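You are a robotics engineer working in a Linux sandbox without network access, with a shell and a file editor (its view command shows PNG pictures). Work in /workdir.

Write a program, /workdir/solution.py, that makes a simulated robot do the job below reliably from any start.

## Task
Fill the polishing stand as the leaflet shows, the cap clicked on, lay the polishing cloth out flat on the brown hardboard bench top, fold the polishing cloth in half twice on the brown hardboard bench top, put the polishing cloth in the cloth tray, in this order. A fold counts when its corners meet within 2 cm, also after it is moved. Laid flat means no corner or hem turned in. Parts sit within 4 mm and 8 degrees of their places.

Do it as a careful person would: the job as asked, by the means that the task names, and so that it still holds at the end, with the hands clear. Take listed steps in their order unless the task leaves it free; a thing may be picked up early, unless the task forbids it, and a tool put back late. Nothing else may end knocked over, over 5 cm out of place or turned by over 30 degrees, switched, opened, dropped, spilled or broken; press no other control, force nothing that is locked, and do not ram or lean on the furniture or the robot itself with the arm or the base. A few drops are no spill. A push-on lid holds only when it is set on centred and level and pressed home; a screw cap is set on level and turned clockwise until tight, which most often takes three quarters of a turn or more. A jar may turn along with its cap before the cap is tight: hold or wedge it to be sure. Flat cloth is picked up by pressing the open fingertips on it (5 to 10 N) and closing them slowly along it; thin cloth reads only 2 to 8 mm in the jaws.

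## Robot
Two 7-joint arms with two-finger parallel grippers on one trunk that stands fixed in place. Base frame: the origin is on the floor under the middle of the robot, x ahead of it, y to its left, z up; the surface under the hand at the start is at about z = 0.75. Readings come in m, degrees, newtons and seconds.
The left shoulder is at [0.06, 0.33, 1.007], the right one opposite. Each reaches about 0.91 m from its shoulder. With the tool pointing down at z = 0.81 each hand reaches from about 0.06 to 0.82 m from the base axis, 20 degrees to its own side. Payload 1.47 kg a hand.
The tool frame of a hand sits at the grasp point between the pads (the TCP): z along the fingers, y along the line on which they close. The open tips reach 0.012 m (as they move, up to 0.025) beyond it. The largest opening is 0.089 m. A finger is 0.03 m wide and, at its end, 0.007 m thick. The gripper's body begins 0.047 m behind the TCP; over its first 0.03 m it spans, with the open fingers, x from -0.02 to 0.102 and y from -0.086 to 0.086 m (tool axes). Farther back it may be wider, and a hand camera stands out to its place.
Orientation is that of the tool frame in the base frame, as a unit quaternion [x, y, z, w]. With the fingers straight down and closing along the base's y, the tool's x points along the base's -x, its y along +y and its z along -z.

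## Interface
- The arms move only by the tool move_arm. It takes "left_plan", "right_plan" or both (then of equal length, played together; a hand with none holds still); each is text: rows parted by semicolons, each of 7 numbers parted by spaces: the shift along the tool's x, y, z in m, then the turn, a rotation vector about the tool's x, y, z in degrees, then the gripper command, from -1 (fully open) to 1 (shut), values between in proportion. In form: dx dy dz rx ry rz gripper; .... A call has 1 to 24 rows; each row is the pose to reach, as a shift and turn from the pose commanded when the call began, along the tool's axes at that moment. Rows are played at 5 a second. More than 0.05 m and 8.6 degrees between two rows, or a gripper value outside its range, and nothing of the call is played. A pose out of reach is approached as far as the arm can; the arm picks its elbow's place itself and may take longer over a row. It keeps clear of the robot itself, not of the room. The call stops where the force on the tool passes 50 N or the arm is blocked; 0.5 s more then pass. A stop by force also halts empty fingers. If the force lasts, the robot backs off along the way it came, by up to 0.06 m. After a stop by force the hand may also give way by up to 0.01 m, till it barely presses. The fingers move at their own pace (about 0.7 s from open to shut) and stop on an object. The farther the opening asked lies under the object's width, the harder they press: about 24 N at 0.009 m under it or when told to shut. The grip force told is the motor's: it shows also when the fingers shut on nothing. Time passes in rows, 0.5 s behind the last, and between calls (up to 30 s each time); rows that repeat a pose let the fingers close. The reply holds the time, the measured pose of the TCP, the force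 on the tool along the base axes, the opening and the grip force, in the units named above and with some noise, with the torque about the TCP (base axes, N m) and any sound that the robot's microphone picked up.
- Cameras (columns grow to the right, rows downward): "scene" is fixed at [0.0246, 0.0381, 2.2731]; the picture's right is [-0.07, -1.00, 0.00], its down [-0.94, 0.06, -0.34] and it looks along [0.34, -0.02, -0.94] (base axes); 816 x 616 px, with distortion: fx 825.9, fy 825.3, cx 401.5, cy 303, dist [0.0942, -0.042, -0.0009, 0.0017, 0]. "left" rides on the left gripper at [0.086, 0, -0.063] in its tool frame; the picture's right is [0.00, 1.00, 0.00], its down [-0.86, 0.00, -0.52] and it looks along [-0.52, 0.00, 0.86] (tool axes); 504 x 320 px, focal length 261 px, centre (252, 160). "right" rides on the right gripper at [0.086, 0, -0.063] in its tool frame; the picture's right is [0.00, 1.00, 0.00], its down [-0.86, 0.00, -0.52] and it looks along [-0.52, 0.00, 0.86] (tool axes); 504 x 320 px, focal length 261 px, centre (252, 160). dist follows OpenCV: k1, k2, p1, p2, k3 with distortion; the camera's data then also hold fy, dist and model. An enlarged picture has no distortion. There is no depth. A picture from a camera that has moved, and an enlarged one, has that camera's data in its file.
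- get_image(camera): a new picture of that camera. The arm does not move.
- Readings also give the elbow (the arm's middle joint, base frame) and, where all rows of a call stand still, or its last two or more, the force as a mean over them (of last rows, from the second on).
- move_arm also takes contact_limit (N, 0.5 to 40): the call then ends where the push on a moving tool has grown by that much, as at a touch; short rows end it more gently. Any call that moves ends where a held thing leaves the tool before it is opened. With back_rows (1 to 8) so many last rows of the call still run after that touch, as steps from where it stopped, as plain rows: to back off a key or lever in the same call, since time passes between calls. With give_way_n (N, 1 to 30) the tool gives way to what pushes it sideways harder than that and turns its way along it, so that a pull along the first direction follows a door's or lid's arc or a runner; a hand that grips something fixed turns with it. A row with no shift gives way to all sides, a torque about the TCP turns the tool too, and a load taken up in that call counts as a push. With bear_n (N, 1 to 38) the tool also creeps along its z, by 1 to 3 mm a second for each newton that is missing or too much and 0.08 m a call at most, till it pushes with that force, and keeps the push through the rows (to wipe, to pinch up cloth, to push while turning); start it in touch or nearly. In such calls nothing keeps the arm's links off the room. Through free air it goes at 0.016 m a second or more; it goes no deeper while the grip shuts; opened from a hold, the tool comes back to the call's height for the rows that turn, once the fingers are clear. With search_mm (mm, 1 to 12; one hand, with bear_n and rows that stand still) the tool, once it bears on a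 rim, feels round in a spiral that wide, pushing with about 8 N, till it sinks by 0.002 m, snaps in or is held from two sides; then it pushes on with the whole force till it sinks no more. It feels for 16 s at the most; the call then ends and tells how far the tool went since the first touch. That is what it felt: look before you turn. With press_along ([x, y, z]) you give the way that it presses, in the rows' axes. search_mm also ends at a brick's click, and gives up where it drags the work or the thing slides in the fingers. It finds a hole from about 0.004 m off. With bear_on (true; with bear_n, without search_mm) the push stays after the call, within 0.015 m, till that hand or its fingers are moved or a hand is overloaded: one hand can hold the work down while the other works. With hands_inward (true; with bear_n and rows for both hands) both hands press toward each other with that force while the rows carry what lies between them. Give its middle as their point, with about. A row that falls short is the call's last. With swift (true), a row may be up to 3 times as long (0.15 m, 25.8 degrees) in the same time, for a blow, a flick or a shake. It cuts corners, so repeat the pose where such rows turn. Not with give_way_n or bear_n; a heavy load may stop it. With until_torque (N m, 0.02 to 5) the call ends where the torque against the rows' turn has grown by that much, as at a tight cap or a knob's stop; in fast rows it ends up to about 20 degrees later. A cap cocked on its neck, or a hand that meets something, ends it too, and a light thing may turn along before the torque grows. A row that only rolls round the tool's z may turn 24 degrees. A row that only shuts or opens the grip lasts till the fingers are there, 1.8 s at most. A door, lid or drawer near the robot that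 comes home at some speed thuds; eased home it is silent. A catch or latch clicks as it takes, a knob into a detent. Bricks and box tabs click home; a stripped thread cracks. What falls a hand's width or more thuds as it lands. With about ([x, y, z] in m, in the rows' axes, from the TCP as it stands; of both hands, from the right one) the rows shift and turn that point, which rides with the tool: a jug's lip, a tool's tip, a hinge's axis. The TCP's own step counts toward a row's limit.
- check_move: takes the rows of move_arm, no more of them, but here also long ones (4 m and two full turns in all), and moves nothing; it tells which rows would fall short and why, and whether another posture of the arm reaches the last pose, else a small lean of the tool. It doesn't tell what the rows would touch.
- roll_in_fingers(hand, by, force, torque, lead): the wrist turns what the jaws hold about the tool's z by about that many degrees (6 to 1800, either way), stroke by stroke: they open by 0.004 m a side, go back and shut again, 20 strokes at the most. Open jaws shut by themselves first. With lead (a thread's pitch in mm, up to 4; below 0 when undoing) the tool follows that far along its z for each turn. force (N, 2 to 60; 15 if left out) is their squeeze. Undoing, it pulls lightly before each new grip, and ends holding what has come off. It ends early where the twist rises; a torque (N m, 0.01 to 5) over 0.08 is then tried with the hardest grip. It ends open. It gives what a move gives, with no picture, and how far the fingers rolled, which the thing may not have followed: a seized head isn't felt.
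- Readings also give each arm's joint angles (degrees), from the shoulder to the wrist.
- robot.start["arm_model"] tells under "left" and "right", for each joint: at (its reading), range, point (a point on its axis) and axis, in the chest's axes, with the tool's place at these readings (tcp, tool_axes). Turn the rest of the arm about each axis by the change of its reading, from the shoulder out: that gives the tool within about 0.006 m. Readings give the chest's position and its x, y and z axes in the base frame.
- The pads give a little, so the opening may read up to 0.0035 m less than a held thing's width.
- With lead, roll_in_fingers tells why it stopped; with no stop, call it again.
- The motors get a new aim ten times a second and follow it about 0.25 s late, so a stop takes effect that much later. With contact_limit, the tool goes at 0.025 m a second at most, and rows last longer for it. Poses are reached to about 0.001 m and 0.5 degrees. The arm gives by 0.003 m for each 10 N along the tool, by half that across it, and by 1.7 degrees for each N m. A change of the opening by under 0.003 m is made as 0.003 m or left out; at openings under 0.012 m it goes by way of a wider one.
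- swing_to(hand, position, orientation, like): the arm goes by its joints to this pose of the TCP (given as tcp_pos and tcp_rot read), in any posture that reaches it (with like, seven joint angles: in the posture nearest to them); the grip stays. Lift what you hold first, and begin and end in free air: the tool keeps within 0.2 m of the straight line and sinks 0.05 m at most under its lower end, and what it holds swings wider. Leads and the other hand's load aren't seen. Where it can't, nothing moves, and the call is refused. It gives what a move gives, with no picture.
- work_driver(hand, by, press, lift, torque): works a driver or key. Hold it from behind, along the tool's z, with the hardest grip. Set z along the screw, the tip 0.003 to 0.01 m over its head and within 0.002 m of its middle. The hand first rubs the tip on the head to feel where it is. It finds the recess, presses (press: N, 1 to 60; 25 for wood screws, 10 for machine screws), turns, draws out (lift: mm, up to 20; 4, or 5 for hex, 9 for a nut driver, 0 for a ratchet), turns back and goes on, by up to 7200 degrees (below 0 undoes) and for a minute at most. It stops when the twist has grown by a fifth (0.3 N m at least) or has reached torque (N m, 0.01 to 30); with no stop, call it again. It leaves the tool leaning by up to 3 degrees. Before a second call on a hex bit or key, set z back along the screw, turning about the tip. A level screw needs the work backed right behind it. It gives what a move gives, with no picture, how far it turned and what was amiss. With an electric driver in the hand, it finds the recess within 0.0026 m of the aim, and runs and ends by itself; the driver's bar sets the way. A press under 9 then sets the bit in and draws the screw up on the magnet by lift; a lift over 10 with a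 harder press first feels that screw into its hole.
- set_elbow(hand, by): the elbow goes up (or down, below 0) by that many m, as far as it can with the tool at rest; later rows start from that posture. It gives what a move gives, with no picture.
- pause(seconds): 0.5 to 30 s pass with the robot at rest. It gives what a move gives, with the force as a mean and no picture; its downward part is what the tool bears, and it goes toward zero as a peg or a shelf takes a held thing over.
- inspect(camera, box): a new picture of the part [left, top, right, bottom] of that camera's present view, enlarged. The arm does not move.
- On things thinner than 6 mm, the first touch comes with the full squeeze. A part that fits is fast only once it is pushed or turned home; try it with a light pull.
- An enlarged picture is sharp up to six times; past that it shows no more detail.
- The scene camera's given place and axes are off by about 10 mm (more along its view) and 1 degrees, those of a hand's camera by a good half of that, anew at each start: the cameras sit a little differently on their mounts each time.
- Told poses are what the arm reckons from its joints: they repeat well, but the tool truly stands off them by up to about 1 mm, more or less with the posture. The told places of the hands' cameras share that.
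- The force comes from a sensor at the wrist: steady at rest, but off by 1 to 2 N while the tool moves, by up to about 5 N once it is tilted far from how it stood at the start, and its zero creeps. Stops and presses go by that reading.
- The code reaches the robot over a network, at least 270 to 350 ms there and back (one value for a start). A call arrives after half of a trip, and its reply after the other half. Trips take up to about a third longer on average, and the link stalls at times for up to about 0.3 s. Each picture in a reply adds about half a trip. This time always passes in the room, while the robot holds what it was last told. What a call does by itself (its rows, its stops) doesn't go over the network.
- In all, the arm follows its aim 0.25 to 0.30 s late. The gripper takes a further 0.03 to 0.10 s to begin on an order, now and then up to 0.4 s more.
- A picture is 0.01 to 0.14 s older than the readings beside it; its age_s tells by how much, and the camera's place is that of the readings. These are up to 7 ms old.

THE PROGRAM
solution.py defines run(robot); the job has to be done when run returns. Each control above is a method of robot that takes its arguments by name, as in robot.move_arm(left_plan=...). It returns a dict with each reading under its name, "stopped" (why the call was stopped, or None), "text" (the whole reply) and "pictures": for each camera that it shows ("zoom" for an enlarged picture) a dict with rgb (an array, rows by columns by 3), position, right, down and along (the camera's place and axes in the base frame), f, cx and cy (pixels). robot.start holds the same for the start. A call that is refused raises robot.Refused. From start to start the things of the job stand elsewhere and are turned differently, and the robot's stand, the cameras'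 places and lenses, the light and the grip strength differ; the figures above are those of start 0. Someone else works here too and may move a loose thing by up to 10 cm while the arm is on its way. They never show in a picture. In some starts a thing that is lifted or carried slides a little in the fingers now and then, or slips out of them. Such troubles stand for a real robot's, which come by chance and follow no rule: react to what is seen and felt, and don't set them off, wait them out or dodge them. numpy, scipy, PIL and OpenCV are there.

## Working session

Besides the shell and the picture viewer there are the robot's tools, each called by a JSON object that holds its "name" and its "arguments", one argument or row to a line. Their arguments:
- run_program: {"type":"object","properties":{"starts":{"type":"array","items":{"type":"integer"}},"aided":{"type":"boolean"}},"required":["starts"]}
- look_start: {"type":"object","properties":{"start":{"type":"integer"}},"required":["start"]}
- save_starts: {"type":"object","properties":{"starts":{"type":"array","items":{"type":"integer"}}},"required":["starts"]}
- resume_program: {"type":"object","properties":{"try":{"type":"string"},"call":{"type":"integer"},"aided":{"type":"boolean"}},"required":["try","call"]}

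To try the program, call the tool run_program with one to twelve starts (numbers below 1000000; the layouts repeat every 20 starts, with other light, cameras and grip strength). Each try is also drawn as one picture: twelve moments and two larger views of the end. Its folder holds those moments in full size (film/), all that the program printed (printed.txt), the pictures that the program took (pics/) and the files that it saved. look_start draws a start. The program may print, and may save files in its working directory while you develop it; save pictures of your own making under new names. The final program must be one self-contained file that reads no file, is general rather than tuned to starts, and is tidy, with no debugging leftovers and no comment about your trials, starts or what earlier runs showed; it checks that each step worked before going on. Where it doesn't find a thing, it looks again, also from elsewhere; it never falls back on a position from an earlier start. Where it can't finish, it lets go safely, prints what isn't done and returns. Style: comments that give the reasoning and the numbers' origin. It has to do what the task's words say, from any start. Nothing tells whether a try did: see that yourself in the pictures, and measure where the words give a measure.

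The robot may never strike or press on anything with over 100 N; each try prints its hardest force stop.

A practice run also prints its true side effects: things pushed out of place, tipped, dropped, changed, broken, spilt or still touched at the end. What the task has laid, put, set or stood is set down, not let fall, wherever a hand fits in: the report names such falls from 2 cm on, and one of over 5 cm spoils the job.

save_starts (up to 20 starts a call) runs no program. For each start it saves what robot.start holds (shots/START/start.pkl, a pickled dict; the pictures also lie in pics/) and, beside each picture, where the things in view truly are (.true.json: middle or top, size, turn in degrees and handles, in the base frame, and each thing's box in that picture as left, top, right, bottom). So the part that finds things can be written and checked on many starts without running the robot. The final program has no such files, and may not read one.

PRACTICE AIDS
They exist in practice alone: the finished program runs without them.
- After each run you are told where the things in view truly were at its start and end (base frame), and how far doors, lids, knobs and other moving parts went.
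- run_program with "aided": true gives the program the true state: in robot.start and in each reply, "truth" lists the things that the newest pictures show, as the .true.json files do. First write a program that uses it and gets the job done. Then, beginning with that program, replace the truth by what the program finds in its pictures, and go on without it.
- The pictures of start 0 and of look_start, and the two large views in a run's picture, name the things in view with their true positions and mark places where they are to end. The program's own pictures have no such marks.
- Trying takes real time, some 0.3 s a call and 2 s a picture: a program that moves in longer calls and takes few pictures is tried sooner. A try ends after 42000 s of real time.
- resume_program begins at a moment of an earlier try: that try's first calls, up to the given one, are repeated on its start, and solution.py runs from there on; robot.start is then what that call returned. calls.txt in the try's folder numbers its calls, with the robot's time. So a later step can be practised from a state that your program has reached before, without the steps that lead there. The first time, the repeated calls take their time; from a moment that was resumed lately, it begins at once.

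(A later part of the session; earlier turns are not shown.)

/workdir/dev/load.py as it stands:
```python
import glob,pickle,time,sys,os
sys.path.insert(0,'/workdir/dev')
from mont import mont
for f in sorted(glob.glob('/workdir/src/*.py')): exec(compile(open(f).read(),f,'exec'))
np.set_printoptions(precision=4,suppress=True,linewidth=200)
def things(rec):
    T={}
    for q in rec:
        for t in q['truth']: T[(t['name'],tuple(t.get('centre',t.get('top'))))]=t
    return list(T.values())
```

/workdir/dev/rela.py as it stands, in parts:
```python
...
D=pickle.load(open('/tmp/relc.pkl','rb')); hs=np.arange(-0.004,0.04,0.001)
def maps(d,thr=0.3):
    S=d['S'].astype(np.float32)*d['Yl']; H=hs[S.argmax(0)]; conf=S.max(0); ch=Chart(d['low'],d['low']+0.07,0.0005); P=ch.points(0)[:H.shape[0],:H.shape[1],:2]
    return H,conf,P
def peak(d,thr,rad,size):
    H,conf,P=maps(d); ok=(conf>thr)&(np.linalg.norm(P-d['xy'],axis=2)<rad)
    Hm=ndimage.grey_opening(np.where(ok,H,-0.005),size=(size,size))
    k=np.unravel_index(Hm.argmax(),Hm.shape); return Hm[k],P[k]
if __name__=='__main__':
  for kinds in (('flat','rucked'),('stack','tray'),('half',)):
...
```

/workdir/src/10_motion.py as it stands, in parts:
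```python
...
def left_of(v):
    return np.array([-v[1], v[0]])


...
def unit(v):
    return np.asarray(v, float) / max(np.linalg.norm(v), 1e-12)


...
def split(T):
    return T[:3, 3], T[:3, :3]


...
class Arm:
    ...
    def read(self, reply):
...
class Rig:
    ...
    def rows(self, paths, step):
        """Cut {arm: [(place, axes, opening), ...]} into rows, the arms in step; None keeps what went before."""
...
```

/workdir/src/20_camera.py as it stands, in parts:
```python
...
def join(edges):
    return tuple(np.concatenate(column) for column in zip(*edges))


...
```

```bash
cd /workdir; sed -i "s/ch=Chart(d\['low'\],d\['low'\]+0.07,0.0005)/ch=Chart(d['low'],d['low']+0.072,0.0005)/" dev/rela.py; sed -i 's/^def maps(d,thr=0.3):/def maps(d,thr=0.3):\n    if "m" not in d: d["m"]=maps_(d)\n    return d["m"]\ndef maps_(d):/' dev/rela.py; python3 dev/rela.py
```

```text
('flat', 'rucked') 202 unseen 25
0.25 0.025 3 corr 0.44 med err 3.9 mad 2.6 big 35
0.25 0.025 5 corr 0.61 med err 3.3 mad 2.6 big 25
0.25 0.025 7 corr 0.67 med err 2.7 mad 2.7 big 25
0.25 0.035 3 corr 0.31 med err 5.9 mad 4.5 big 60
0.25 0.035 5 corr 0.48 med err 4.4 mad 3.0 big 40
0.25 0.035 7 corr 0.59 med err 3.4 mad 3.0 big 34
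0.35 0.025 3 corr 0.55 med err 3.5 mad 2.4 big 26
0.35 0.025 5 corr 0.72 med err 3.2 mad 2.4 big 20
0.35 0.025 7 corr 0.62 med err 2.3 mad 2.6 big 29
0.35 0.035 3 corr 0.47 med err 4.4 mad 3.0 big 37
0.35 0.035 5 corr 0.60 med err 3.7 mad 2.9 big 28
0.35 0.035 7 corr 0.58 med err 3.0 mad 3.2 big 30
0.45 0.025 3 corr 0.61 med err 3.4 mad 2.5 big 21
0.45 0.025 5 corr 0.69 med err 2.5 mad 2.4 big 24
0.45 0.025 7 corr 0.44 med err 1.5 mad 2.8 big 39
0.45 0.035 3 corr 0.57 med err 3.8 mad 2.9 big 25
0.45 0.035 5 corr 0.66 med err 3.4 mad 2.9 big 26
0.45 0.035 7 corr 0.46 med err 2.4 mad 3.1 big 41
('stack', 'tray') 64 unseen 1
0.25 0.025 3 corr 0.33 med err 1.5 mad 1.7 big 9
0.25 0.025 5 corr 0.13 med err 0.9 mad 1.8 big 9
0.25 0.025 7 corr 0.10 med err 0.4 mad 1.9 big 10
0.25 0.035 3 corr 0.57 med err 3.1 mad 2.5 big 10
0.25 0.035 5 corr 0.70 med err 1.8 mad 2.0 big 9
0.25 0.035 7 corr 0.78 med err 0.9 mad 1.6 big 7
0.35 0.025 3 corr 0.29 med err 1.1 mad 1.7 big 9
0.35 0.025 5 corr 0.11 med err 0.9 mad 2.0 big 9
0.35 0.025 7 corr 0.08 med err 0.3 mad 1.7 big 12
0.35 0.035 3 corr 0.75 med err 2.1 mad 1.7 big 7
0.35 0.035 5 corr 0.80 med err 1.7 mad 1.8 big 6
0.35 0.035 7 corr 0.74 med err 0.8 mad 1.6 big 10
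0.45 0.025 3 corr 0.14 med err 0.9 mad 2.0 big 9
0.45 0.025 5 corr 0.10 med err 0.2 mad 1.7 big 12
0.45 0.025 7 corr 0.01 med err -0.5 mad 2.3 big 14
0.45 0.035 3 corr 0.79 med err 1.8 mad 1.7 big 8
0.45 0.035 5 corr 0.81 med err 1.4 mad 1.7 big 10
0.45 0.035 7 corr 0.53 med err 0.4 mad 2.2 big 13
('half',) 64 unseen 0
0.25 0.025 3 corr 0.74 med err 3.9 mad 2.0 big 4
0.25 0.025 5 corr 0.75 med err 3.3 mad 2.0 big 4
0.25 0.025 7 corr 0.79 med err 2.8 mad 2.0 big 1
0.25 0.035 3 corr 0.19 med err 4.4 mad 2.8 big 14
0.25 0.035 5 corr 0.13 med err 3.7 mad 2.9 big 9
0.25 0.035 7 corr 0.68 med err 3.3 mad 2.4 big 5
0.35 0.025 3 corr 0.77 med err 3.5 mad 2.0 big 4
0.35 0.025 5 corr 0.78 med err 2.9 mad 1.6 big 3
0.35 0.025 7 corr 0.79 med err 1.9 mad 1.9 big 2
0.35 0.035 3 corr 0.24 med err 3.7 mad 2.3 big 10
0.35 0.035 5 corr 0.28 med err 3.3 mad 2.4 big 10
0.35 0.035 7 corr 0.65 med err 2.5 mad 2.4 big 8
0.45 0.025 3 corr 0.77 med err 2.9 mad 1.7 big 5
0.45 0.025 5 corr 0.78 med err 2.8 mad 1.9 big 2
0.45 0.025 7 corr 0.73 med err 1.7 mad 1.9 big 2
0.45 0.035 3 corr 0.43 med err 3.4 mad 2.5 big 8
0.45 0.035 5 corr 0.68 med err 3.3 mad 2.5 big 6
0.45 0.035 7 corr 0.59 med err 2.3 mad 2.5 big 6
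```

```bash
cd /workdir; cat > dev/relb.py <<'E'
exec(open('/workdir/dev/rela.py').read().split("if __name__")[0])
kinds=sys.argv[1].split(','); rows=[]
for i,d in enumerate(D):
    if not any(k in d['f'] for k in kinds): continue
    near=[q for q in d['C'] if np.linalg.norm(q[:2]-d['xy'])<0.06]
    if not near: continue
    q=max(near,key=lambda q:q[2]); h,xy=peak(d,0.35,float(sys.argv[2]),5); out=unit(d['xy']-d['middle'])
    rows.append((1000*(q[2]-d['z']),1000*h,i,d['f'].split('start')[1].replace('/rel','').replace('.pkl',''),d['seen'].all(),1000*(q[:2]-d['xy'])@out,1000*(q[:2]-d['xy'])@left_of(out),1000*(xy-d['xy'])@out,1000*(xy-d['xy'])@left_of(out)))
for r in sorted(rows):
    if abs(r[1]-r[0]-3)>5 or r[0]>int(sys.argv[3]): print('z %.0f est %.0f #%d %s seen %d tip %.0f %.0f peak %.0f %.0f'%r)
E
python3 dev/relb.py flat,rucked 0.025 11
```

```text
z 0 est 10 #88 142_21_flat seen 0 tip -3 6 peak -18 17
z 0 est 10 #89 142_21_flat seen 1 tip -1 -3 peak -19 16
z 1 est 10 #208 145_52_flat seen 1 tip -1 -2 peak -17 12
z 1 est 10 #42 141_24_flat seen 1 tip 5 -0 peak -21 -8
z 1 est 12 #34 141_14_flat seen 1 tip -1 -1 peak -16 -16
z 1 est 9 #132 143_13_flat seen 0 tip 1 -5 peak -12 6
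z 1 est 9 #145 143_44_flat seen 1 tip 0 2 peak -24 6
z 1 est 11 #153 143_54_flat seen 0 tip 1 2 peak -18 -17
z 1 est 10 #229 146_36_flat seen 1 tip -2 -0 peak -17 -8
z 1 est 14 #99 142_33_rucked seen 1 tip 6 0 peak -20 -14
z 1 est 10 #14 140_28_rucked seen 1 tip 5 1 peak -15 0
z 1 est 10 #305 151_15_flat seen 1 tip 1 1 peak -13 15
z 1 est 10 #321 151_43_flat seen 1 tip -2 -2 peak -19 -12
z 1 est 12 #323 151_43_flat seen 1 tip -0 1 peak -16 -11
z 1 est 13 #298 151_03_flat seen 1 tip 1 2 peak -20 -9
z 1 est 16 #316 151_31_flat seen 1 tip 3 2 peak -11 -9
z 2 est 10 #68 141_54_rucked seen 1 tip 2 -0 peak -19 -16
z 3 est 14 #206 145_49_rucked seen 1 tip 1 3 peak -22 -11
z 3 est 16 #148 143_45_rucked seen 1 tip 1 -1 peak -16 -10
z 4 est 14 #103 142_36_flat seen 0 tip -0 -0 peak -15 5
z 5 est 15 #108 142_39_flat seen 0 tip -0 0 peak -15 5
z 7 est 15 #53 141_36_rucked seen 1 tip -0 0 peak -16 13
z 7 est 15 #62 141_45_rucked seen 1 tip -1 0 peak -18 16
z 9 est 2 #290 150_47_flat seen 0 tip -5 0 peak -19 -17
z 10 est 8 #313 151_31_flat seen 1 tip -4 1 peak -6 0
z 11 est 26 #73 141_57_rucked seen 1 tip -4 1 peak -18 7
z 11 est 11 #96 142_32_flat seen 1 tip -2 1 peak -11 -3
z 12 est 12 #187 145_30_flat seen 1 tip -3 -2 peak -21 13
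z 12 est 18 #188 145_30_flat seen 1 tip -4 -1 peak -11 0
z 12 est 12 #71 141_56_flat seen 1 tip -5 2 peak -6 3
z 12 est 14 #56 141_40_flat seen 1 tip -3 2 peak -11 -4
z 12 est 14 #136 143_33_flat seen 1 tip -5 -1 peak -11 4
z 12 est 12 #116 142_50_rucked seen 0 tip -3 -0 peak -8 -7
z 12 est 13 #26 140_50_flat seen 1 tip -4 -2 peak -8 -2
z 12 est 12 #252 148_18_flat seen 1 tip -5 -1 peak -5 1
z 13 est 12 #178 145_09_flat seen 1 tip -7 -0 peak -10 3
z 13 est 12 #199 145_44_flat seen 1 tip -8 5 peak -9 2
z 13 est 14 #52 141_35_rucked seen 1 tip -4 1 peak -10 -5
z 13 est 11 #168 144_30_flat seen 1 tip -4 -3 peak -5 -2
z 13 est 13 #280 150_27_flat seen 1 tip -9 5 peak -7 6
z 14 est 13 #58 141_41_rucked seen 1 tip -4 -1 peak -6 -2
z 14 est 14 #60 141_43_rucked seen 1 tip -4 1 peak -5 2
z 14 est 13 #97 142_32_flat seen 1 tip -8 -2 peak -6 -1
z 14 est 14 #307 151_15_flat seen 1 tip -5 -2 peak -5 -3
z 15 est 15 #46 141_32_flat seen 0 tip -6 1 peak -11 1
z 15 est 14 #295 151_03_flat seen 1 tip -7 -1 peak -10 2
z 16 est 17 #288 150_47_flat seen 1 tip -4 -2 peak -13 -5
z 17 est 17 #144 143_44_flat seen 1 tip -7 -1 peak -9 1
z 17 est 18 #101 142_36_flat seen 1 tip -6 -6 peak -7 -4
z 18 est 14 #57 141_40_flat seen 1 tip -6 -4 peak -8 -9
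z 18 est 19 #231 146_36_flat seen 1 tip -3 7 peak -4 7
z 18 est 20 #11 140_26_flat seen 1 tip -6 0 peak -6 1
z 19 est 17 #63 141_52_flat seen 1 tip -6 3 peak -10 3
z 19 est 18 #54 141_40_flat seen 1 tip -9 -1 peak -10 -0
z 19 est 19 #150 143_54_flat seen 1 tip -8 -3 peak -11 -1
z 19 est 20 #9 140_26_flat seen 1 tip -8 1 peak -10 -0
z 20 est 18 #47 141_32_flat seen 1 tip -10 -1 peak -11 1
z 20 est 31 #146 143_44_flat seen 1 tip -5 1 peak -19 7
z 21 est 18 #115 142_49_flat seen 0 tip -5 -3 peak -9 -10
z 21 est 6 #250 148_18_flat seen 0 tip -9 5 peak -19 15
```

```bash
cd /workdir; cat > dev/reld.py <<'E'
exec(open('/workdir/dev/rela.py').read().split("if __name__")[0])
E=[d for d in D if any(k in d['f'] for k in ('flat','rucked')) and d['seen'].all()]; T=[]
for d in E:
    near=[q for q in d['C'] if np.linalg.norm(q[:2]-d['xy'])<0.06]; T.append(max([q[2] for q in near],default=np.nan)-d['z'])
T=np.array(T)*1000
for thr,rad,size in itertools.product((0.25,0.35),(0.01,0.012,0.014,0.016),(3,5)):
    p=np.array([peak(d,thr,rad,size)[0] for d in E])*1000
    print(thr,rad,size,'corr %.2f'%np.corrcoef(p,T)[0,1],'missed(T>=13,p<11)',((T>=13)&(p<10.5)).sum(),'of',(T>=13).sum(),'false(T<7,p>=11)',((T<7)&(p>10.5)).sum(),'of',(T<7).sum(), 'mid',((T>=7)&(T<13)&(p>10.5)).sum(),'of',((T>=7)&(T<13)).sum())
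E
python3 dev/reld.py;  python3 dev/relb.py stack,tray 0.035 0
```

```text
0.25 0.01 3 corr 0.79 missed(T>=13,p<11) 1 of 18 false(T<7,p>=11) 4 of 118 mid 23 of 41
0.25 0.01 5 corr 0.73 missed(T>=13,p<11) 4 of 18 false(T<7,p>=11) 2 of 118 mid 19 of 41
0.25 0.012 3 corr 0.85 missed(T>=13,p<11) 0 of 18 false(T<7,p>=11) 6 of 118 mid 24 of 41
0.25 0.012 5 corr 0.89 missed(T>=13,p<11) 0 of 18 false(T<7,p>=11) 3 of 118 mid 21 of 41
0.25 0.014 3 corr 0.82 missed(T>=13,p<11) 0 of 18 false(T<7,p>=11) 8 of 118 mid 24 of 41
0.25 0.014 5 corr 0.86 missed(T>=13,p<11) 0 of 18 false(T<7,p>=11) 5 of 118 mid 22 of 41
0.25 0.016 3 corr 0.80 missed(T>=13,p<11) 0 of 18 false(T<7,p>=11) 12 of 118 mid 25 of 41
0.25 0.016 5 corr 0.84 missed(T>=13,p<11) 0 of 18 false(T<7,p>=11) 6 of 118 mid 22 of 41
0.35 0.01 3 corr 0.83 missed(T>=13,p<11) 1 of 18 false(T<7,p>=11) 3 of 118 mid 22 of 41
0.35 0.01 5 corr 0.63 missed(T>=13,p<11) 5 of 18 false(T<7,p>=11) 1 of 118 mid 19 of 41
0.35 0.012 3 corr 0.88 missed(T>=13,p<11) 0 of 18 false(T<7,p>=11) 5 of 118 mid 23 of 41
0.35 0.012 5 corr 0.88 missed(T>=13,p<11) 1 of 18 false(T<7,p>=11) 2 of 118 mid 21 of 41
0.35 0.014 3 corr 0.86 missed(T>=13,p<11) 0 of 18 false(T<7,p>=11) 5 of 118 mid 23 of 41
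0.35 0.014 5 corr 0.87 missed(T>=13,p<11) 0 of 18 false(T<7,p>=11) 4 of 118 mid 22 of 41
0.35 0.016 3 corr 0.84 missed(T>=13,p<11) 0 of 18 false(T<7,p>=11) 10 of 118 mid 23 of 41
0.35 0.016 5 corr 0.85 missed(T>=13,p<11) 0 of 18 false(T<7,p>=11) 5 of 118 mid 22 of 41
z 3 est 11 #259 148_23_stack seen 1 tip -15 9 peak -27 21
z 6 est 8 #228 146_22_stack seen 1 tip -20 -3 peak -32 11
z 6 est 12 #22 140_33_stack seen 1 tip -13 7 peak -25 16
z 7 est 15 #120 142_53_stack seen 1 tip -12 2 peak -24 13
z 8 est 9 #37 141_16_stack seen 1 tip -13 -1 peak -27 16
z 8 est 10 #45 141_26_stack seen 1 tip -12 -1 peak -26 -10
z 8 est 9 #127 143_05_stack seen 1 tip -15 6 peak -31 14
z 8 est 9 #165 144_13_stack seen 1 tip -18 -4 peak -27 1
z 8 est 9 #219 146_09_stack seen 1 tip -13 -5 peak -15 2
z 9 est 10 #184 145_12_stack seen 1 tip -13 2 peak -25 18
z 9 est 13 #86 142_12_stack seen 1 tip -18 -1 peak -30 -6
z 9 est 12 #7 140_13_stack seen 1 tip -16 7 peak -19 7
z 9 est 13 #30 140_53_stack seen 1 tip -12 7 peak -14 -1
z 9 est 11 #267 150_06_stack seen 1 tip -16 -4 peak -17 -6
z 9 est 11 #286 150_31_stack seen 1 tip -21 -8 peak -30 8
z 10 est 12 #166 144_15_tray seen 1 tip -16 -5 peak -27 21
z 10 est 16 #94 142_23_stack seen 1 tip -14 -5 peak -27 -9
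z 10 est 18 #260 148_25_tray seen 1 tip -11 9 peak -28 -11
z 10 est 20 #311 151_18_stack seen 1 tip -15 2 peak -28 15
z 11 est 13 #221 146_12_tray seen 1 tip -18 -1 peak -25 3
z 11 est 16 #111 142_41_stack seen 1 tip -12 4 peak -26 18
z 11 est 12 #294 150_50_stack seen 1 tip -6 -2 peak -29 -7
z 11 est 14 #303 151_07_stack seen 1 tip -24 -0 peak -26 -3
z 12 est 11 #195 145_35_stack seen 1 tip -14 1 peak -18 0
z 12 est 12 #128 143_07_tray seen 0 tip -16 3 peak -32 -5
z 12 est 15 #135 143_15_stack seen 1 tip -15 -3 peak -21 -1
z 12 est 14 #268 150_08_tray seen 1 tip -10 -7 peak -15 -4
z 12 est 16 #320 151_34_stack seen 1 tip -21 -0 peak -27 4
z 13 est 19 #185 145_14_tray seen 1 tip -12 -1 peak -28 9
z 13 est 13 #38 141_18_tray seen 1 tip -19 -3 peak -33 4
z 13 est 23 #143 143_36_stack seen 1 tip -15 -1 peak -27 13
z 13 est 19 #236 146_39_stack seen 1 tip -18 2 peak -29 -5
z 13 est 15 #6 140_12_stack seen 1 tip -9 -2 peak -10 -1
z 13 est 15 #21 140_32_stack seen 1 tip -12 -1 peak -17 1
z 13 est 12 #276 150_17_stack seen 1 tip -26 -11 peak -31 -10
z 13 est 17 #285 150_30_stack seen 1 tip -18 -6 peak -31 -11
z 13 est 12 #328 151_46_stack seen 1 tip -13 4 peak -14 4
z 14 est 30 #157 143_57_stack seen 1 tip -15 7 peak -26 2
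z 14 est 16 #87 142_14_tray seen 1 tip -19 6 peak -26 17
z 14 est 14 #319 151_33_stack seen 1 tip -9 -1 peak -30 8
z 14 est 18 #302 151_06_stack seen 1 tip -20 -1 peak -23 10
z 15 est 18 #245 147_18_stack seen 1 tip -15 -6 peak -22 4
z 15 est 17 #312 151_20_tray seen 1 tip -12 8 peak -24 1
z 16 est 12 #79 141_62_stack seen 1 tip -24 1 peak -28 0
z 16 est 17 #8 140_15_tray seen 1 tip -7 2 peak -11 3
z 17 est 24 #220 146_11_tray seen 1 tip -9 -1 peak -29 17
z 17 est 17 #246 147_19_stack seen 1 tip -20 0 peak -28 12
z 17 est 18 #244 147_17_stack seen 1 tip -11 -2 peak -12 1
z 18 est 12 #176 144_35_stack seen 1 tip -23 10 peak -28 -2
z 18 est 19 #237 146_40_stack seen 1 tip -18 6 peak -23 9
z 18 est 17 #277 150_18_stack seen 1 tip -28 -9 peak -31 -10
z 18 est 20 #258 148_22_stack seen 1 tip -14 5 peak -21 10
z 21 est 20 #275 150_16_stack seen 1 tip -30 -10 peak -32 -8
z 21 est 18 #327 151_45_stack seen 1 tip -14 -0 peak -16 -2
z 22 est 25 #248 147_22_tray seen 1 tip -19 -5 peak -34 6
z 23 est 22 #249 147_23_tray seen 1 tip -21 -4 peak -33 10
z 23 est 22 #329 151_47_stack seen 1 tip -23 4 peak -25 3
z 24 est 24 #194 145_34_stack seen 1 tip -14 -1 peak -19 -1
z 24 est 22 #175 144_34_stack seen 1 tip -21 9 peak -22 9
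z 24 est 24 #247 147_21_tray seen 1 tip -21 -6 peak -34 8
z 25 est 18 #174 144_33_stack seen 1 tip -20 9 peak -22 14
z 27 est 23 #164 144_12_stack seen 1 tip -18 -0 peak -27 0
z 31 est 31 #78 141_61_stack seen 1 tip -33 5 peak -33 4
z 35 est 34 #77 141_60_stack seen 1 tip -27 4 peak -29 3
```

```bash
cd /workdir; cat > dev/rele.py <<'E'
exec(open('/workdir/dev/rela.py').read().split("if __name__")[0])
prev=None
for i,d in enumerate(D):
    if not any(k in d['f'] for k in ('stack','tray')): continue
    out=unit(d['xy']-d['middle']); C=d['C']; G=1000*spatial.distance.pdist(C).max(); Gxy=1000*spatial.distance.pdist(C[:,:2]).max()
    b=d['box']; s=sorted([np.linalg.norm(b[1]-b[0]),np.linalg.norm(b[2]-b[1])])
    line='%3d %-14s G%3.0f xy%3.0f box %3.0f %3.0f est %2.0f '%(i,d['f'].split('start')[1].replace('/rel','').replace('.pkl',''),G,Gxy,1000*s[0],1000*s[1],1000*peak(d,0.35,0.035,5)[0])+' '.join('(%3.0f %3.0f %2.0f)'%(1000*(q[:2]-d['xy'])@out,1000*(q[:2]-d['xy'])@left_of(out),1000*(q[2]-d['z'])) for q in C)
    if 'tray' in d['f'] and prev: print(prev)
    if 'tray' in d['f'] or G>18: print(line); prev=None
    else: prev=line
E
python3 dev/rele.py
```

```text
  7 140_13_stack   G 13 xy 13 box 167 168 est 12 (-19   3  2) (-22   1  1) (-15  -6  8) (-16   7  9)
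  8 140_15_tray    G 14 xy 14 box 162 166 est 17 (-11   0  7) (-10  -3  5) (-15  -9 13) ( -7   2 16)
 37 141_16_stack   G  8 xy  7 box 163 165 est  9 (-13  -1  8) (-10   3  3) ( -7   2  5) ( -9   1  7)
 38 141_18_tray    G 13 xy 13 box 160 167 est 13 (-19  -3 13) ( -7  -1 10) ( -6   1 11) (-15   1 11)
 77 141_60_stack   G 37 xy 25 box 165 166 est 34 ( -9   1  3) (-17   3  1) (-27   4 35) (-32  -8  5)
 78 141_61_stack   G 34 xy 18 box 166 167 est 31 (-16  -1  2) (-20   1  1) (-33   5 31) (-24   1  5)
 86 142_12_stack   G 14 xy 13 box 162 164 est 13 (-18  -1  9) (-10  -6  0) ( -7  -6  6) (-10  -2  7)
 87 142_14_tray    G 20 xy 18 box 161 163 est 16 (-19   6 14) ( -3  -1  5) ( -5  -2 13) (-11   4 12)
 94 142_23_stack   G 30 xy 30 box 162 163 est 16 (-14  -5 10) ( -7  -6  4) ( -8  -5  0) (-37  -4  0)
127 143_05_stack   G 14 xy 13 box 163 164 est  9 (-15   6  8) (-13   6  7) ( -3   1  3) ( -7   1  1)
128 143_07_tray    G 14 xy 13 box 162 165 est 12 (-16   3 12) (-14   4 11) ( -3  -0  7) ( -4   2  5)
157 143_57_stack   G 34 xy 33 box 161 166 est 30 (-17  -6  3) (-21  -9  1) (-15   7 14) (-48   6  5)
164 144_12_stack   G 28 xy 21 box 166 166 est 23 ( -9   4  2) (-14  -2  1) (-18  -0 27) (-28  13  4)
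165 144_13_stack   G 25 xy 25 box 166 168 est  9 ( -9   2  2) (-16  -2  1) (-18  -4  8) (-34   4  4)
166 144_15_tray    G 27 xy 27 box 162 165 est 12 ( -5   1  7) ( -6  -5  7) (-16  -5 10) (-32   1  8)
174 144_33_stack   G 26 xy 16 box 158 168 est 18 (-16  -4 10) (-13   3  8) (-20   9 25) (-18  -7  4)
175 144_34_stack   G 25 xy 15 box 157 168 est 22 (-24  -5  7) (-20   4  2) (-21   9 24) (-26  -5  4)
176 144_35_stack   G 21 xy 14 box 157 168 est 12 (-20  -4  6) (-14   5  4) (-23  10 18) (-24  -4  3)
184 145_12_stack   G  9 xy  7 box 163 165 est 10 ( -9  -3  3) (-12  -2  1) (-13   2  9) (-10   0  3)
185 145_14_tray    G 12 xy 10 box 161 162 est 19 ( -2  -2  7) ( -4  -4  5) (-12  -1 13) ( -6   2  8)
194 145_34_stack   G 23 xy  9 box 164 166 est 24 ( -6   0  3) ( -9   1  2) (-14  -1 24) (-10  -2 10)
219 146_09_stack   G  8 xy  5 box 160 168 est  9 ( -9  -2  3) (-12  -0  7) (-13  -5  8) (-13  -1  1)
220 146_11_tray    G 14 xy  7 box 160 164 est 24 ( -3   0  6) ( -9   2 16) ( -9  -1 17) ( -3   2  5)
221 146_12_tray    G  9 xy  9 box 158 165 est 13 ( -9  -2  7) (-14  -1 10) (-18  -1 11) (-11   0  5)
237 146_40_stack   G 26 xy 26 box 164 166 est 19 (-12  -1  6) (-37   2  4) (-18   6 18) (-11  -0  4)
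246 147_19_stack   G 18 xy  8 box 163 163 est 17 (-12  -2  7) (-15  -0  0) (-20   0 17) (-18  -5 17)
247 147_21_tray    G 21 xy 18 box 162 165 est 24 (-11  -1 19) ( -8   4 12) (-25  -2 22) (-21  -6 24)
248 147_22_tray    G 18 xy 16 box 160 167 est 25 (-14  -2 12) ( -8   2 11) (-23   0 21) (-19  -5 22)
249 147_23_tray    G 21 xy  9 box 160 166 est 22 (-16  -4 20) (-17   2  4) (-21  -4 23) (-17  -6 23)
259 148_23_stack   G 18 xy 18 box 162 172 est 11 (-15   9  3) (-22  -3  1) (-19  -9  2) (-16  -2  3)
260 148_25_tray    G 11 xy 10 box 159 160 est 18 (-11   9 10) ( -6   4  5) ( -8  -1  7) ( -8   5  8)
267 150_06_stack   G 10 xy  7 box 164 169 est 11 (-13   2  2) (-16  -4  1) (-17   0  0) (-16  -4  9)
268 150_08_tray    G 10 xy  9 box 162 165 est 14 ( -5   1  7) ( -7  -4  6) ( -5  -5  4) (-10  -7 12)
275 150_16_stack   G 27 xy 19 box 167 171 est 20 (-14  -5  4) (-30 -10 21) (-29   3  0) (-23   8  2)
276 150_17_stack   G 20 xy 16 box 167 172 est 12 (-18  -5  6) (-26 -11 13) (-30   2  0) (-25   6  2)
277 150_18_stack   G 22 xy 17 box 167 171 est 17 (-20  -2 14) (-28  -9 18) (-28   3  0) (-23   8  7)
302 151_06_stack   G 18 xy 14 box 165 167 est 18 (-20  -1 14) (-11   2  1) ( -7   4  3) (-11   4  4)
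303 151_07_stack   G 29 xy 29 box 165 169 est 14 (-24  -0 11) (-13   4  2) (-10   4  4) (-39   2  4)
311 151_18_stack   G 10 xy  7 box 166 166 est 20 (-10  -0  3) (-15  -0  1) (-15   2 10) (-12   6  9)
312 151_20_tray    G 16 xy 13 box 163 166 est 17 ( -4  -2  7) ( -6  -2  5) (-15  -0 13) (-12   8 15)
320 151_34_stack   G 32 xy 32 box 163 165 est 16 (-21  -0 12) (-37  -1  4) ( -5   0  2) (-11   3  1)
327 151_45_stack   G 19 xy  9 box 164 166 est 18 ( -7   1  6) ( -9   1 13) (-14  -0 21) (-15   5  3)
329 151_47_stack   G 21 xy 10 box 163 168 est 22 (-13   3  5) (-15   3  7) (-23   4 23) (-19   5  3)
```

```bash
cd /workdir; cat dev/tab.py | head -40; python3 dev/tab.py 103
```

```text
"""per cycle: true corners in the flat, draped and carried state, in layer order"""
import sys,re,glob,numpy as np
np.set_printoptions(linewidth=220)
for f in sorted(glob.glob('/workdir/runs/%s_start*/log.txt'%sys.argv[1])):
    S=[]; n=0
    for l in open(f):
        if l.startswith('LOOK'): tag=l.split()[1]; n+=1
        elif l.startswith('  TRUE'): S.append((tag,np.array(eval(l[l.index('at [[')+3:])),n))
        elif l.startswith('RESULT skew') and 'squeezes 1' in l:
            p=l.split(); sense=int(p[7]); k=max(i for i,s in enumerate(S) if s[0]=='drape')
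            F,D,C=S[k-1][1],S[k][1],S[-1][1]
            o=np.argsort(F[:,0]); near,far=o[:2],o[2:]
            near=near[np.argsort(F[near,1]*sense)]; far=far[np.argsort(F[far,1]*sense)]
            order=[far[0],near[0],near[1],far[1]]   # top to bottom at the end
            c=C[order].copy(); c[:,1]*=sense; c[:,:2]-=c[2,:2]; d=D[order].copy(); d[:,1]*=sense
            fmt=lambda a:' '.join('%3d'%x for x in a)
            print(f.split('start')[1][:3],'%2d'%S[-1][2],'G%3s'%p[p.index('GAP')+1],'w%4s'%p[p.index('lift')+1],'| flat z',fmt(F[order,2]),'| drape',fmt(d[0,:2]-d[1,:2]),'/',fmt(d[3,:2]-d[2,:2]),'z',fmt(d[:,2]),'| x',fmt(c[:,0]),'y',fmt(c[:,1]),'z',fmt(c[:,2]))
140 12 G 15 w 7.0 | flat z   1   1   1   3 | drape   4  -2 /   2  -6 z   1   1   6   2 | x   8   2   0   2 y   5   3   0  -5 z  11  13   2   1
140 32 G 13 w 7.8 | flat z   1   1   1   3 | drape   2  -8 /   0  -3 z   1   3   5   1 | x   1   1   0   0 y   4   2   0  -2 z  13   6   3   1
140 53 G 13 w 7.0 | flat z   1   1   1   2 | drape   6  -9 /  -1  -7 z   6   4   3   1 | x   3  -3   0  -1 y   4   0   0  -6 z   9   9   3   1
141 16 G  8 w 7.3 | flat z   1   1   1   1 | drape   4  -3 /   4  -1 z   1   2   6   4 | x   2   1   0   3 y  -7  -2   0  -2 z   8   7   5   3
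141 26 G  9 w 7.3 | flat z   3   7   1   1 | drape   6  -4 /   2  -2 z   1   9   2   1 | x   2  -2   0   1 y  -4   3   0  -1 z   8   4   2   1
141 60 G 37 w 6.7 | flat z   9   9   1   3 | drape   1 -15 /   3  -7 z   1  19   9   1 | x  10  22   0   3 y -15 -11   0  -7 z  35   5   3   1
142 12 G 14 w 8.0 | flat z   1   7   7   1 | drape   6  -3 /   3  -1 z   1   9  10   1 | x   4  -1   0   2 y -12  -5   0  -2 z  10   8   7   1
142 23 G 30 w 7.1 | flat z   1   9   1   1 | drape   2  -4 /  21 -21 z   1  11   1   1 | x   4   0   0  19 y  -5   1   0 -22 z  11   5   1   1
142 41 G  9 w 8.0 | flat z   1   6   1   6 | drape  -1  -7 /   3  -3 z   5  10   9   8 | x   2   1   0   2 y  -1  -2   0  -1 z  12   7   4   3
142 53 G 10 w 7.6 | flat z   1   5   1   2 | drape   3  -8 /   5 -10 z   5   9   3   1 | x   3   1   0   5 y  -5  -2   0  -9 z   8   4   3   1
143  5 G 14 w 7.9 | flat z   1   1   4   1 | drape   2  -8 /   3  -3 z   1   2   4   1 | x   5   3   0   2 y -12 -11   0  -3 z   8   7   3   1
143 15 G 11 w 7.2 | flat z   1   7   8   1 | drape   7  -7 /   4  -5 z   3  10  10   1 | x   7   2   0   4 y  -5  -2   0  -4 z  12   9   7   1
143 36 G 15 w 6.5 | flat z   1   6   1   2 | drape   3  -4 /   3  -3 z   8   9   1   1 | x   5   9   0   2 y  -9  -5   0  -3 z  13   5   2   1
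143 57 G 34 w 4.9 | flat z   1   9   1   1 | drape  -1  -9 /   1  -5 z   6  14   2   1 | x   8  31   0   1 y  11 -12   0  -5 z  14   5   3   1
144 12 G 28 w 7.6 | flat z   1   8   3   1 | drape   3  -5 /   2  -8 z   7  12   6   5 | x   4  20   0   0 y -10  -7   0  -8 z  27   4   2   1
144 33 G 26 w 6.4 | flat z   7   8   9   1 | drape  -2 -10 /   0  -4 z   1  13  11   7 | x  12   3   0   0 y   7   8   0  -3 z  25   8  10   4
145 12 G  9 w 7.2 | flat z   1   5   1   2 | drape   3  -6 /   3  -1 z   1   7   6   1 | x   7   3   0   3 y   1   2   0  -1 z   9   3   3   1
145 34 G 23 w 8.1 | flat z   1   1   1   1 | drape   4  -6 /   2  -3 z   2   2   6   4 | x   7   5   0   2 y  -5  -1   0  -3 z  24  10   3   2
145 54 G209 w13.3 | flat z   5   1   1   5 | drape   3  -8 /   7  -9 z   2   2  21  12 | x   7  46   0   6 y -172  33   0  -6 z   1   1  15  10
146  9 G  8 w 8.0 | flat z   1   1   1   4 | drape   2  -5 /   2  -4 z   1   2   2   1 | x   5   1   0   2 y  -1  -4   0  -4 z   8   7   3   1
146 22 G 13 w 8.0 | flat z   1   1   1   2 | drape   3  -4 /   4  -5 z   1   3   2   1 | x   9   3   0   4 y  -8  -3   0  -5 z   6   4   2   1
146 39 G 12 w 8.4 | flat z   1   8   1   1 | drape   7  -6 /   0  -1 z   4  10   8   6 | x   2  -3   0   0 y  -6   0   0   0 z  13   6   5   3
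147 17 G 17 w 8.1 | flat z   8   1   6   1 | drape   3  -8 /   1  -2 z   1   2  12   4 | x   1   3   0   0 y  -2   1   0  -4 z  18  17   9   1
148 22 G 17 w 7.8 | flat z   3   7   6   5 | drape   4 -10 /   0  -6 z   3   9   9   1 | x   0  -1   0   0 y -10  -5   0  -7 z  18   5   4   1
150  6 G 10 w 6.8 | flat z   7   1   1   1 | drape   0   0 /   4   2 z   1   3   2   1 | x   0   2   0   4 y   0   7   0   3 z  10   3   2   1
150 16 G 27 w 3.2 | flat z   4   1  11   1 | drape   2   2 /   5   3 z   1   2  12   1 | x  17   2   0   7 y   8  16   0  -1 z  22   5   3   1
150 30 G 18 w 6.4 | flat z   1  11   1   7 | drape   2 -12 /   2  -4 z   5  13   3   1 | x  13   9   0   1 y  -2   1   0  -4 z  14   3   2   1
150 50 G 14 w 6.8 | flat z  10   1   9   1 | drape   6  -5 /   1  -7 z   1   1  10   1 | x   3   0   0  -1 y  -7   0   0  -8 z  11  12   6   1
151  6 G 18 w 7.7 | flat z   1   9   1   1 | drape   3  -1 /   2  -4 z   1  11   3   1 | x   6   3   0   2 y -13  -3   0  -4 z  14   4   3   1
151 18 G 10 w 7.7 | flat z   1   1   2  10 | drape   1  -7 /   3  -3 z   1   2   8   1 | x   5   6   0   3 y  -1   3   0  -3 z  10   9   3   1
151 33 G 14 w 7.7 | flat z   1   1   1  10 | drape   4  -7 /   2  -5 z   7   5   4   1 | x   6   2   0   1 y  -5  -1   0  -5 z  12  14   2   1
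151 45 G 19 w 8.0 | flat z   7   1   7   1 | drape   6 -12 /   3  -8 z   1   3   8   4 | x   6   2   0   3 y  -4  -1   0  -8 z  21  13   6   3
```

```bash
cd /workdir; grep -h "RUCK flat" runs/103_start*/log.txt | sort -k4,4n -k8,8n | awk '{print $4,$6,$8,$10,$12,$14}' | column -c 200; cat >> dev/reld.py <<'E'
p=np.array([peak(d,0.3,0.012,5)[0] for d in E])*1000
for lo,hi in ((-1,2.5),(2.5,4.5),(4.5,6.5),(6.5,8.5),(8.5,10.5),(10.5,13),(13,30)): print(lo,hi,np.sort(p[(T>=lo)&(T<hi)]).round().astype(int))
E
python3 dev/reld.py | tail -9
```

```text
0.35 0.016 5 corr 0.85 missed(T>=13,p<11) 0 of 18 false(T<7,p>=11) 5 of 118 mid 22 of 41
-1 2.5 [ 1  1  1  2  2  2  2  2  2  2  2  2  2  2  2  2  3  3  3  3  3  3  3  3  3  3  3  3  3  3  3  3  3  3  3  3  4  4  4  4  4  4  4  4  4  4  4  4  4  4  4  4  4  5  5  5  5  5  5  5  5  5  6  6  6  6
  6  6  6  6  6  7  7  7  7  8  8  9  9  9 10 10 13]
2.5 4.5 [ 4  4  4  4  5  5  6  6  6  6  6  7  7  7  9 13]
4.5 6.5 [ 5  5  6  6  6  6  7  8  8  8  8 11]
6.5 8.5 [ 6  6  6  6  7  7  7  8  8  8  8  8  8  9  9  9 10 10]
8.5 10.5 [ 7  7  8  9  9  9 10 10 11 11 13]
10.5 13 [ 9 11 11 11 11 11 11 12 12 12 12 12 12 12 13 13 14 14 17]
13 30 [13 13 13 14 14 14 15 17 17 17 18 18 18 18 19 20 20 22]bash: column: command not found
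```

```bash
cd /workdir; grep -h "RUCK flat" runs/103_start*/log.txt | awk '{printf "%s c%s %s>%s\n",$4,$6,$8,$10}' | sort | awk '{a[$1]=a[$1] "  " $2 ":" $3} END{for(k in a) print k,a[k]}'; grep -h "RUCK [st]" runs/103_start*/log.txt | cut -c1-110
```

```text
0   c1:13>11  c1:14>10  c1:14>11  c1:20>3  c1:21>12  c2:11>11  c3:11>1  c3:11>7  c3:12>11  c3:13>10  c3:15>9  c3:16>0
1   c1:11>2  c2:12>14  c3:13>5
2   c1:12>1  c1:19>11  c3:19>9
3   c1:11>1  c1:11>3  c1:11>9  c1:13>8  c1:17>0  c2:11>13  c2:14>6  c2:17>6  c3:18>1  c3:18>7  c3:19>7
4   c0:12>1  c0:15>4  c1:18>14  c1:18>8  c1:19>1  c1:21>5  c3:11>9  c3:12>2  c3:12>6
RUCK stack set 3 z [ 2.  1. 11. 13.] -> [2. 1. 8. 9.] gap 15 -> 13 xy 12 -> 13 #13
RUCK stack set 3 z [13.  1.  3.  6.] -> [6. 1. 3. 4.] gap 13 -> 12 xy 6 -> 11 #33
RUCK stack set 3 z [ 3.  1. 35.  5.] -> [ 2.  1. 31.  5.] gap 37 -> 34 xy 25 -> 18 #61
RUCK stack set 2 z [ 2.  1. 31.  5.] -> [ 2.  1. 16.  2.] gap 34 -> 18 xy 18 -> 11 #62
RUCK stack set 2 z [ 2.  1. 27.  4.] -> [2. 1. 8. 4.] gap 28 -> 25 xy 21 -> 25 #13
RUCK stack set 3 z [10.  8. 25.  4.] -> [ 7.  2. 24.  4.] gap 26 -> 25 xy 16 -> 15 #34
RUCK stack set 2 z [ 7.  2. 24.  4.] -> [ 6.  4. 18.  3.] gap 25 -> 21 xy 15 -> 14 #35
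RUCK stack set 2 z [ 3.  2. 24. 10.] -> [ 3.  1. 12.  4.] gap 23 -> 12 xy 9 -> 9 #35
RUCK tray set 1 z [ 2. 12. 13.  1.] -> [3. 6. 7. 1.] gap 14 -> 9 xy 7 -> 9 #12
RUCK stack set 4 z [ 5.  6. 13.  3.] -> [ 6.  4. 18.  4.] gap 12 -> 26 xy 8 -> 26 #40
RUCK stack set 1 z [ 8.  0. 17. 16.] -> [ 7.  0. 14. 15.] gap 17 -> 16 xy 6 -> 9 #18
RUCK stack set 2 z [ 7.  0. 14. 15.] -> [ 7.  0. 17. 17.] gap 16 -> 18 xy 9 -> 8 #19
RUCK tray set 0 z [15.  8. 18. 20.] -> [ 8.  7. 17. 18.] gap 21 -> 18 xy 18 -> 16 #22
RUCK tray set 3 z [ 8.  7. 17. 18.] -> [16.  0. 19. 19.] gap 18 -> 21 xy 16 -> 9 #23
RUCK stack set 3 z [18.  1.  4.  5.] -> [3. 1. 2. 3.] gap 17 -> 18 xy 10 -> 18 #23
RUCK stack set 1 z [ 4. 21.  0.  2.] -> [ 6. 13.  0.  2.] gap 27 -> 20 xy 19 -> 16 #17
RUCK stack set 4 z [ 6. 13.  0.  2.] -> [14. 18.  0.  7.] gap 20 -> 22 xy 16 -> 17 #18
RUCK stack set 2 z [13.  0.  1.  2.] -> [9. 0. 2. 3.] gap 18 -> 16 xy 13 -> 14 #31
RUCK stack set 4 z [14.  1.  3.  4.] -> [11.  2.  4.  4.] gap 18 -> 29 xy 14 -> 29 #7
RUCK stack set 4 z [12. 14.  2.  1.] -> [12.  4.  2.  1.] gap 14 -> 32 xy 8 -> 32 #34
RUCK stack set 1 z [ 6. 13. 21.  3.] -> [ 5. 13. 13.  3.] gap 19 -> 13 xy 9 -> 10 #46
RUCK stack set 3 z [ 5. 13. 13.  3.] -> [ 5.  7. 23.  3.] gap 13 -> 21 xy 10 -> 10 #47
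```

```bash
cd /workdir; cat > dev/relf.py <<'E'
exec(open('/workdir/dev/rela.py').read().split("if __name__")[0])
E=[d for d in D if any(k in d['f'] for k in ('stack','tray'))]
T=np.array([d['C'][:,2].max()-d['z'] for d in E])*1000
def tip(d,thr,lat,k,size=5,depth=0.04):
    H,conf,P=maps(d); out=unit(d['xy']-d['middle']); a,l=(P-d['xy'])@out,(P-d['xy'])@left_of(out)
    Hm=ndimage.grey_opening(np.where(conf>thr,H,-0.05),size=(size,size))
    sc=np.where((np.abs(l)<lat)&(a>-depth),Hm+k*a,-1); i=np.unravel_index(sc.argmax(),sc.shape); return 1000*Hm[i],1000*a[i],1000*l[i]
if __name__=='__main__':
  for thr,lat,k in itertools.product((0.3,0.4),(0.008,0.012,0.03),(0,0.3,0.5,0.7)):
    p=np.array([tip(d,thr,lat,k)[0] for d in E])
    print(thr,lat,k,'corr %.2f'%np.corrcoef(p,T)[0,1],'rms %.1f'%np.std(p-T),'hi',np.sort(p[T>=20])[:4].round(),'lo',np.sort(p[T<=15])[-6:].round())
E
python3 dev/relf.py
```

```text
0.3 0.008 0 corr 0.77 rms 4.1 hi [16. 18. 19. 22.] lo [17. 19. 19. 22. 30. 31.]
0.3 0.008 0.3 corr 0.77 rms 4.2 hi [16. 18. 19. 22.] lo [17. 19. 19. 21. 30. 31.]
0.3 0.008 0.5 corr 0.78 rms 4.3 hi [13. 18. 19. 21.] lo [17. 17. 18. 21. 30. 31.]
0.3 0.008 0.7 corr 0.78 rms 4.4 hi [13. 18. 19. 20.] lo [15. 16. 17. 19. 30. 31.]
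0.3 0.012 0 corr 0.76 rms 4.2 hi [18. 18. 22. 22.] lo [19. 19. 20. 23. 30. 31.]
0.3 0.012 0.3 corr 0.76 rms 4.3 hi [17. 18. 22. 22.] lo [19. 19. 19. 23. 30. 31.]
0.3 0.012 0.5 corr 0.77 rms 4.4 hi [17. 18. 21. 22.] lo [17. 18. 18. 22. 30. 31.]
0.3 0.012 0.7 corr 0.78 rms 4.5 hi [17. 18. 20. 22.] lo [15. 16. 17. 22. 30. 31.]
0.3 0.03 0 corr 0.77 rms 4.0 hi [18. 22. 22. 22.] lo [19. 20. 21. 23. 30. 31.]
0.3 0.03 0.3 corr 0.77 rms 4.2 hi [18. 22. 22. 22.] lo [19. 19. 20. 23. 30. 31.]
0.3 0.03 0.5 corr 0.78 rms 4.3 hi [18. 18. 21. 22.] lo [17. 18. 18. 23. 30. 31.]
0.3 0.03 0.7 corr 0.79 rms 4.4 hi [17. 18. 20. 22.] lo [15. 16. 17. 22. 30. 31.]
0.4 0.008 0 corr 0.77 rms 4.0 hi [12. 16. 18. 19.] lo [17. 17. 19. 19. 22. 30.]
0.4 0.008 0.3 corr 0.79 rms 3.9 hi [12. 16. 18. 19.] lo [17. 17. 19. 19. 21. 30.]
0.4 0.008 0.5 corr 0.78 rms 4.1 hi [11. 12. 18. 19.] lo [16. 17. 17. 18. 21. 30.]
0.4 0.008 0.7 corr 0.77 rms 4.4 hi [10. 12. 18. 18.] lo [15. 15. 16. 17. 19. 30.]
0.4 0.012 0 corr 0.79 rms 3.9 hi [16. 18. 21. 21.] lo [18. 19. 19. 20. 23. 30.]
0.4 0.012 0.3 corr 0.79 rms 3.9 hi [16. 18. 21. 21.] lo [18. 19. 19. 19. 23. 30.]
0.4 0.012 0.5 corr 0.79 rms 4.1 hi [11. 18. 21. 21.] lo [17. 17. 18. 18. 22. 30.]
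0.4 0.012 0.7 corr 0.78 rms 4.3 hi [10. 18. 18. 21.] lo [15. 16. 16. 17. 22. 30.]
0.4 0.03 0 corr 0.80 rms 3.7 hi [18. 21. 21. 22.] lo [19. 19. 20. 21. 23. 30.]
0.4 0.03 0.3 corr 0.81 rms 3.7 hi [18. 21. 21. 22.] lo [18. 19. 19. 20. 23. 30.]
0.4 0.03 0.5 corr 0.82 rms 3.7 hi [18. 18. 21. 21.] lo [17. 17. 18. 18. 23. 30.]
0.4 0.03 0.7 corr 0.81 rms 4.0 hi [18. 18. 18. 21.] lo [15. 16. 16. 17. 22. 30.]
```

```bash
cd /workdir; cat > dev/relg.py <<'E'
exec(open('/workdir/dev/relf.py').read().split("if __name__=='__main__':\n  for thr")[0])
E=[d for d in D if any(k in d['f'] for k in ('flat','rucked')) and d['seen'].all()]
Q=np.array([min(d['C'],key=lambda q:np.linalg.norm(q[:2]-d['xy'])) for d in E]); T=1000*(Q[:,2]-np.array([d['z'] for d in E]))
for thr,k,depth in itertools.product((0.3,0.35),(0.5,0.7,1.0),(0.014,0.04)):
    p=np.array([tip(d,thr,0.03,k,5,depth) for d in E]); h=p[:,0]
    print(thr,k,depth,'corr %.2f'%np.corrcoef(h,T)[0,1],'T>=9 found',(h[T>=8.5]>8.5).sum(),'of',(T>=8.5).sum(),'false',(h[T<5]>8.5).sum(),'of',(T<5).sum(),'hi',np.sort(h[T>13])[:3].round())
# where the corner belongs against the outline's corner
A=np.array([1000*(q[:2]-d['xy'])@unit(d['xy']-d['middle']) for q,d in zip(Q,E)]); L=np.array([1000*(q[:2]-d['xy'])@left_of(unit(d['xy']-d['middle'])) for q,d in zip(Q,E)])
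for lo,hi in ((8,11),(11,14),(14,18),(18,30)):
    s=(T>=lo)&(T<hi); print(lo,hi,'target along',(A+T*T/45)[s].mean().round(1),(A+T*T/45)[s].std().round(1),'lat',L[s].std().round(1))
E
python3 dev/relg.py
```

```text
0.3 0.5 0.014 corr 0.86 T>=9 found 45 of 48 false 11 of 101 hi [13. 13. 13.]
0.3 0.5 0.04 corr 0.46 T>=9 found 46 of 48 false 21 of 101 hi [13. 14. 15.]
0.3 0.7 0.014 corr 0.92 T>=9 found 45 of 48 false 7 of 101 hi [13. 13. 13.]
0.3 0.7 0.04 corr 0.49 T>=9 found 45 of 48 false 15 of 101 hi [13. 14. 15.]
0.3 1.0 0.014 corr 0.94 T>=9 found 44 of 48 false 4 of 101 hi [13. 13. 13.]
0.3 1.0 0.04 corr 0.50 T>=9 found 44 of 48 false 9 of 101 hi [13. 13. 13.]
0.35 0.5 0.014 corr 0.86 T>=9 found 45 of 48 false 11 of 101 hi [13. 13. 13.]
0.35 0.5 0.04 corr 0.48 T>=9 found 46 of 48 false 20 of 101 hi [13. 13. 14.]
0.35 0.7 0.014 corr 0.92 T>=9 found 45 of 48 false 6 of 101 hi [13. 13. 13.]
0.35 0.7 0.04 corr 0.52 T>=9 found 45 of 48 false 13 of 101 hi [13. 13. 14.]
0.35 1.0 0.014 corr 0.94 T>=9 found 44 of 48 false 3 of 101 hi [13. 13. 13.]
0.35 1.0 0.04 corr 0.57 T>=9 found 44 of 48 false 8 of 101 hi [13. 13. 13.]
8 11 target along -1.9 0.9 lat 1.7
11 14 target along -1.3 1.7 lat 2.4
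14 18 target along -0.4 1.7 lat 1.7
18 30 target along 1.0 2.1 lat 2.9
```

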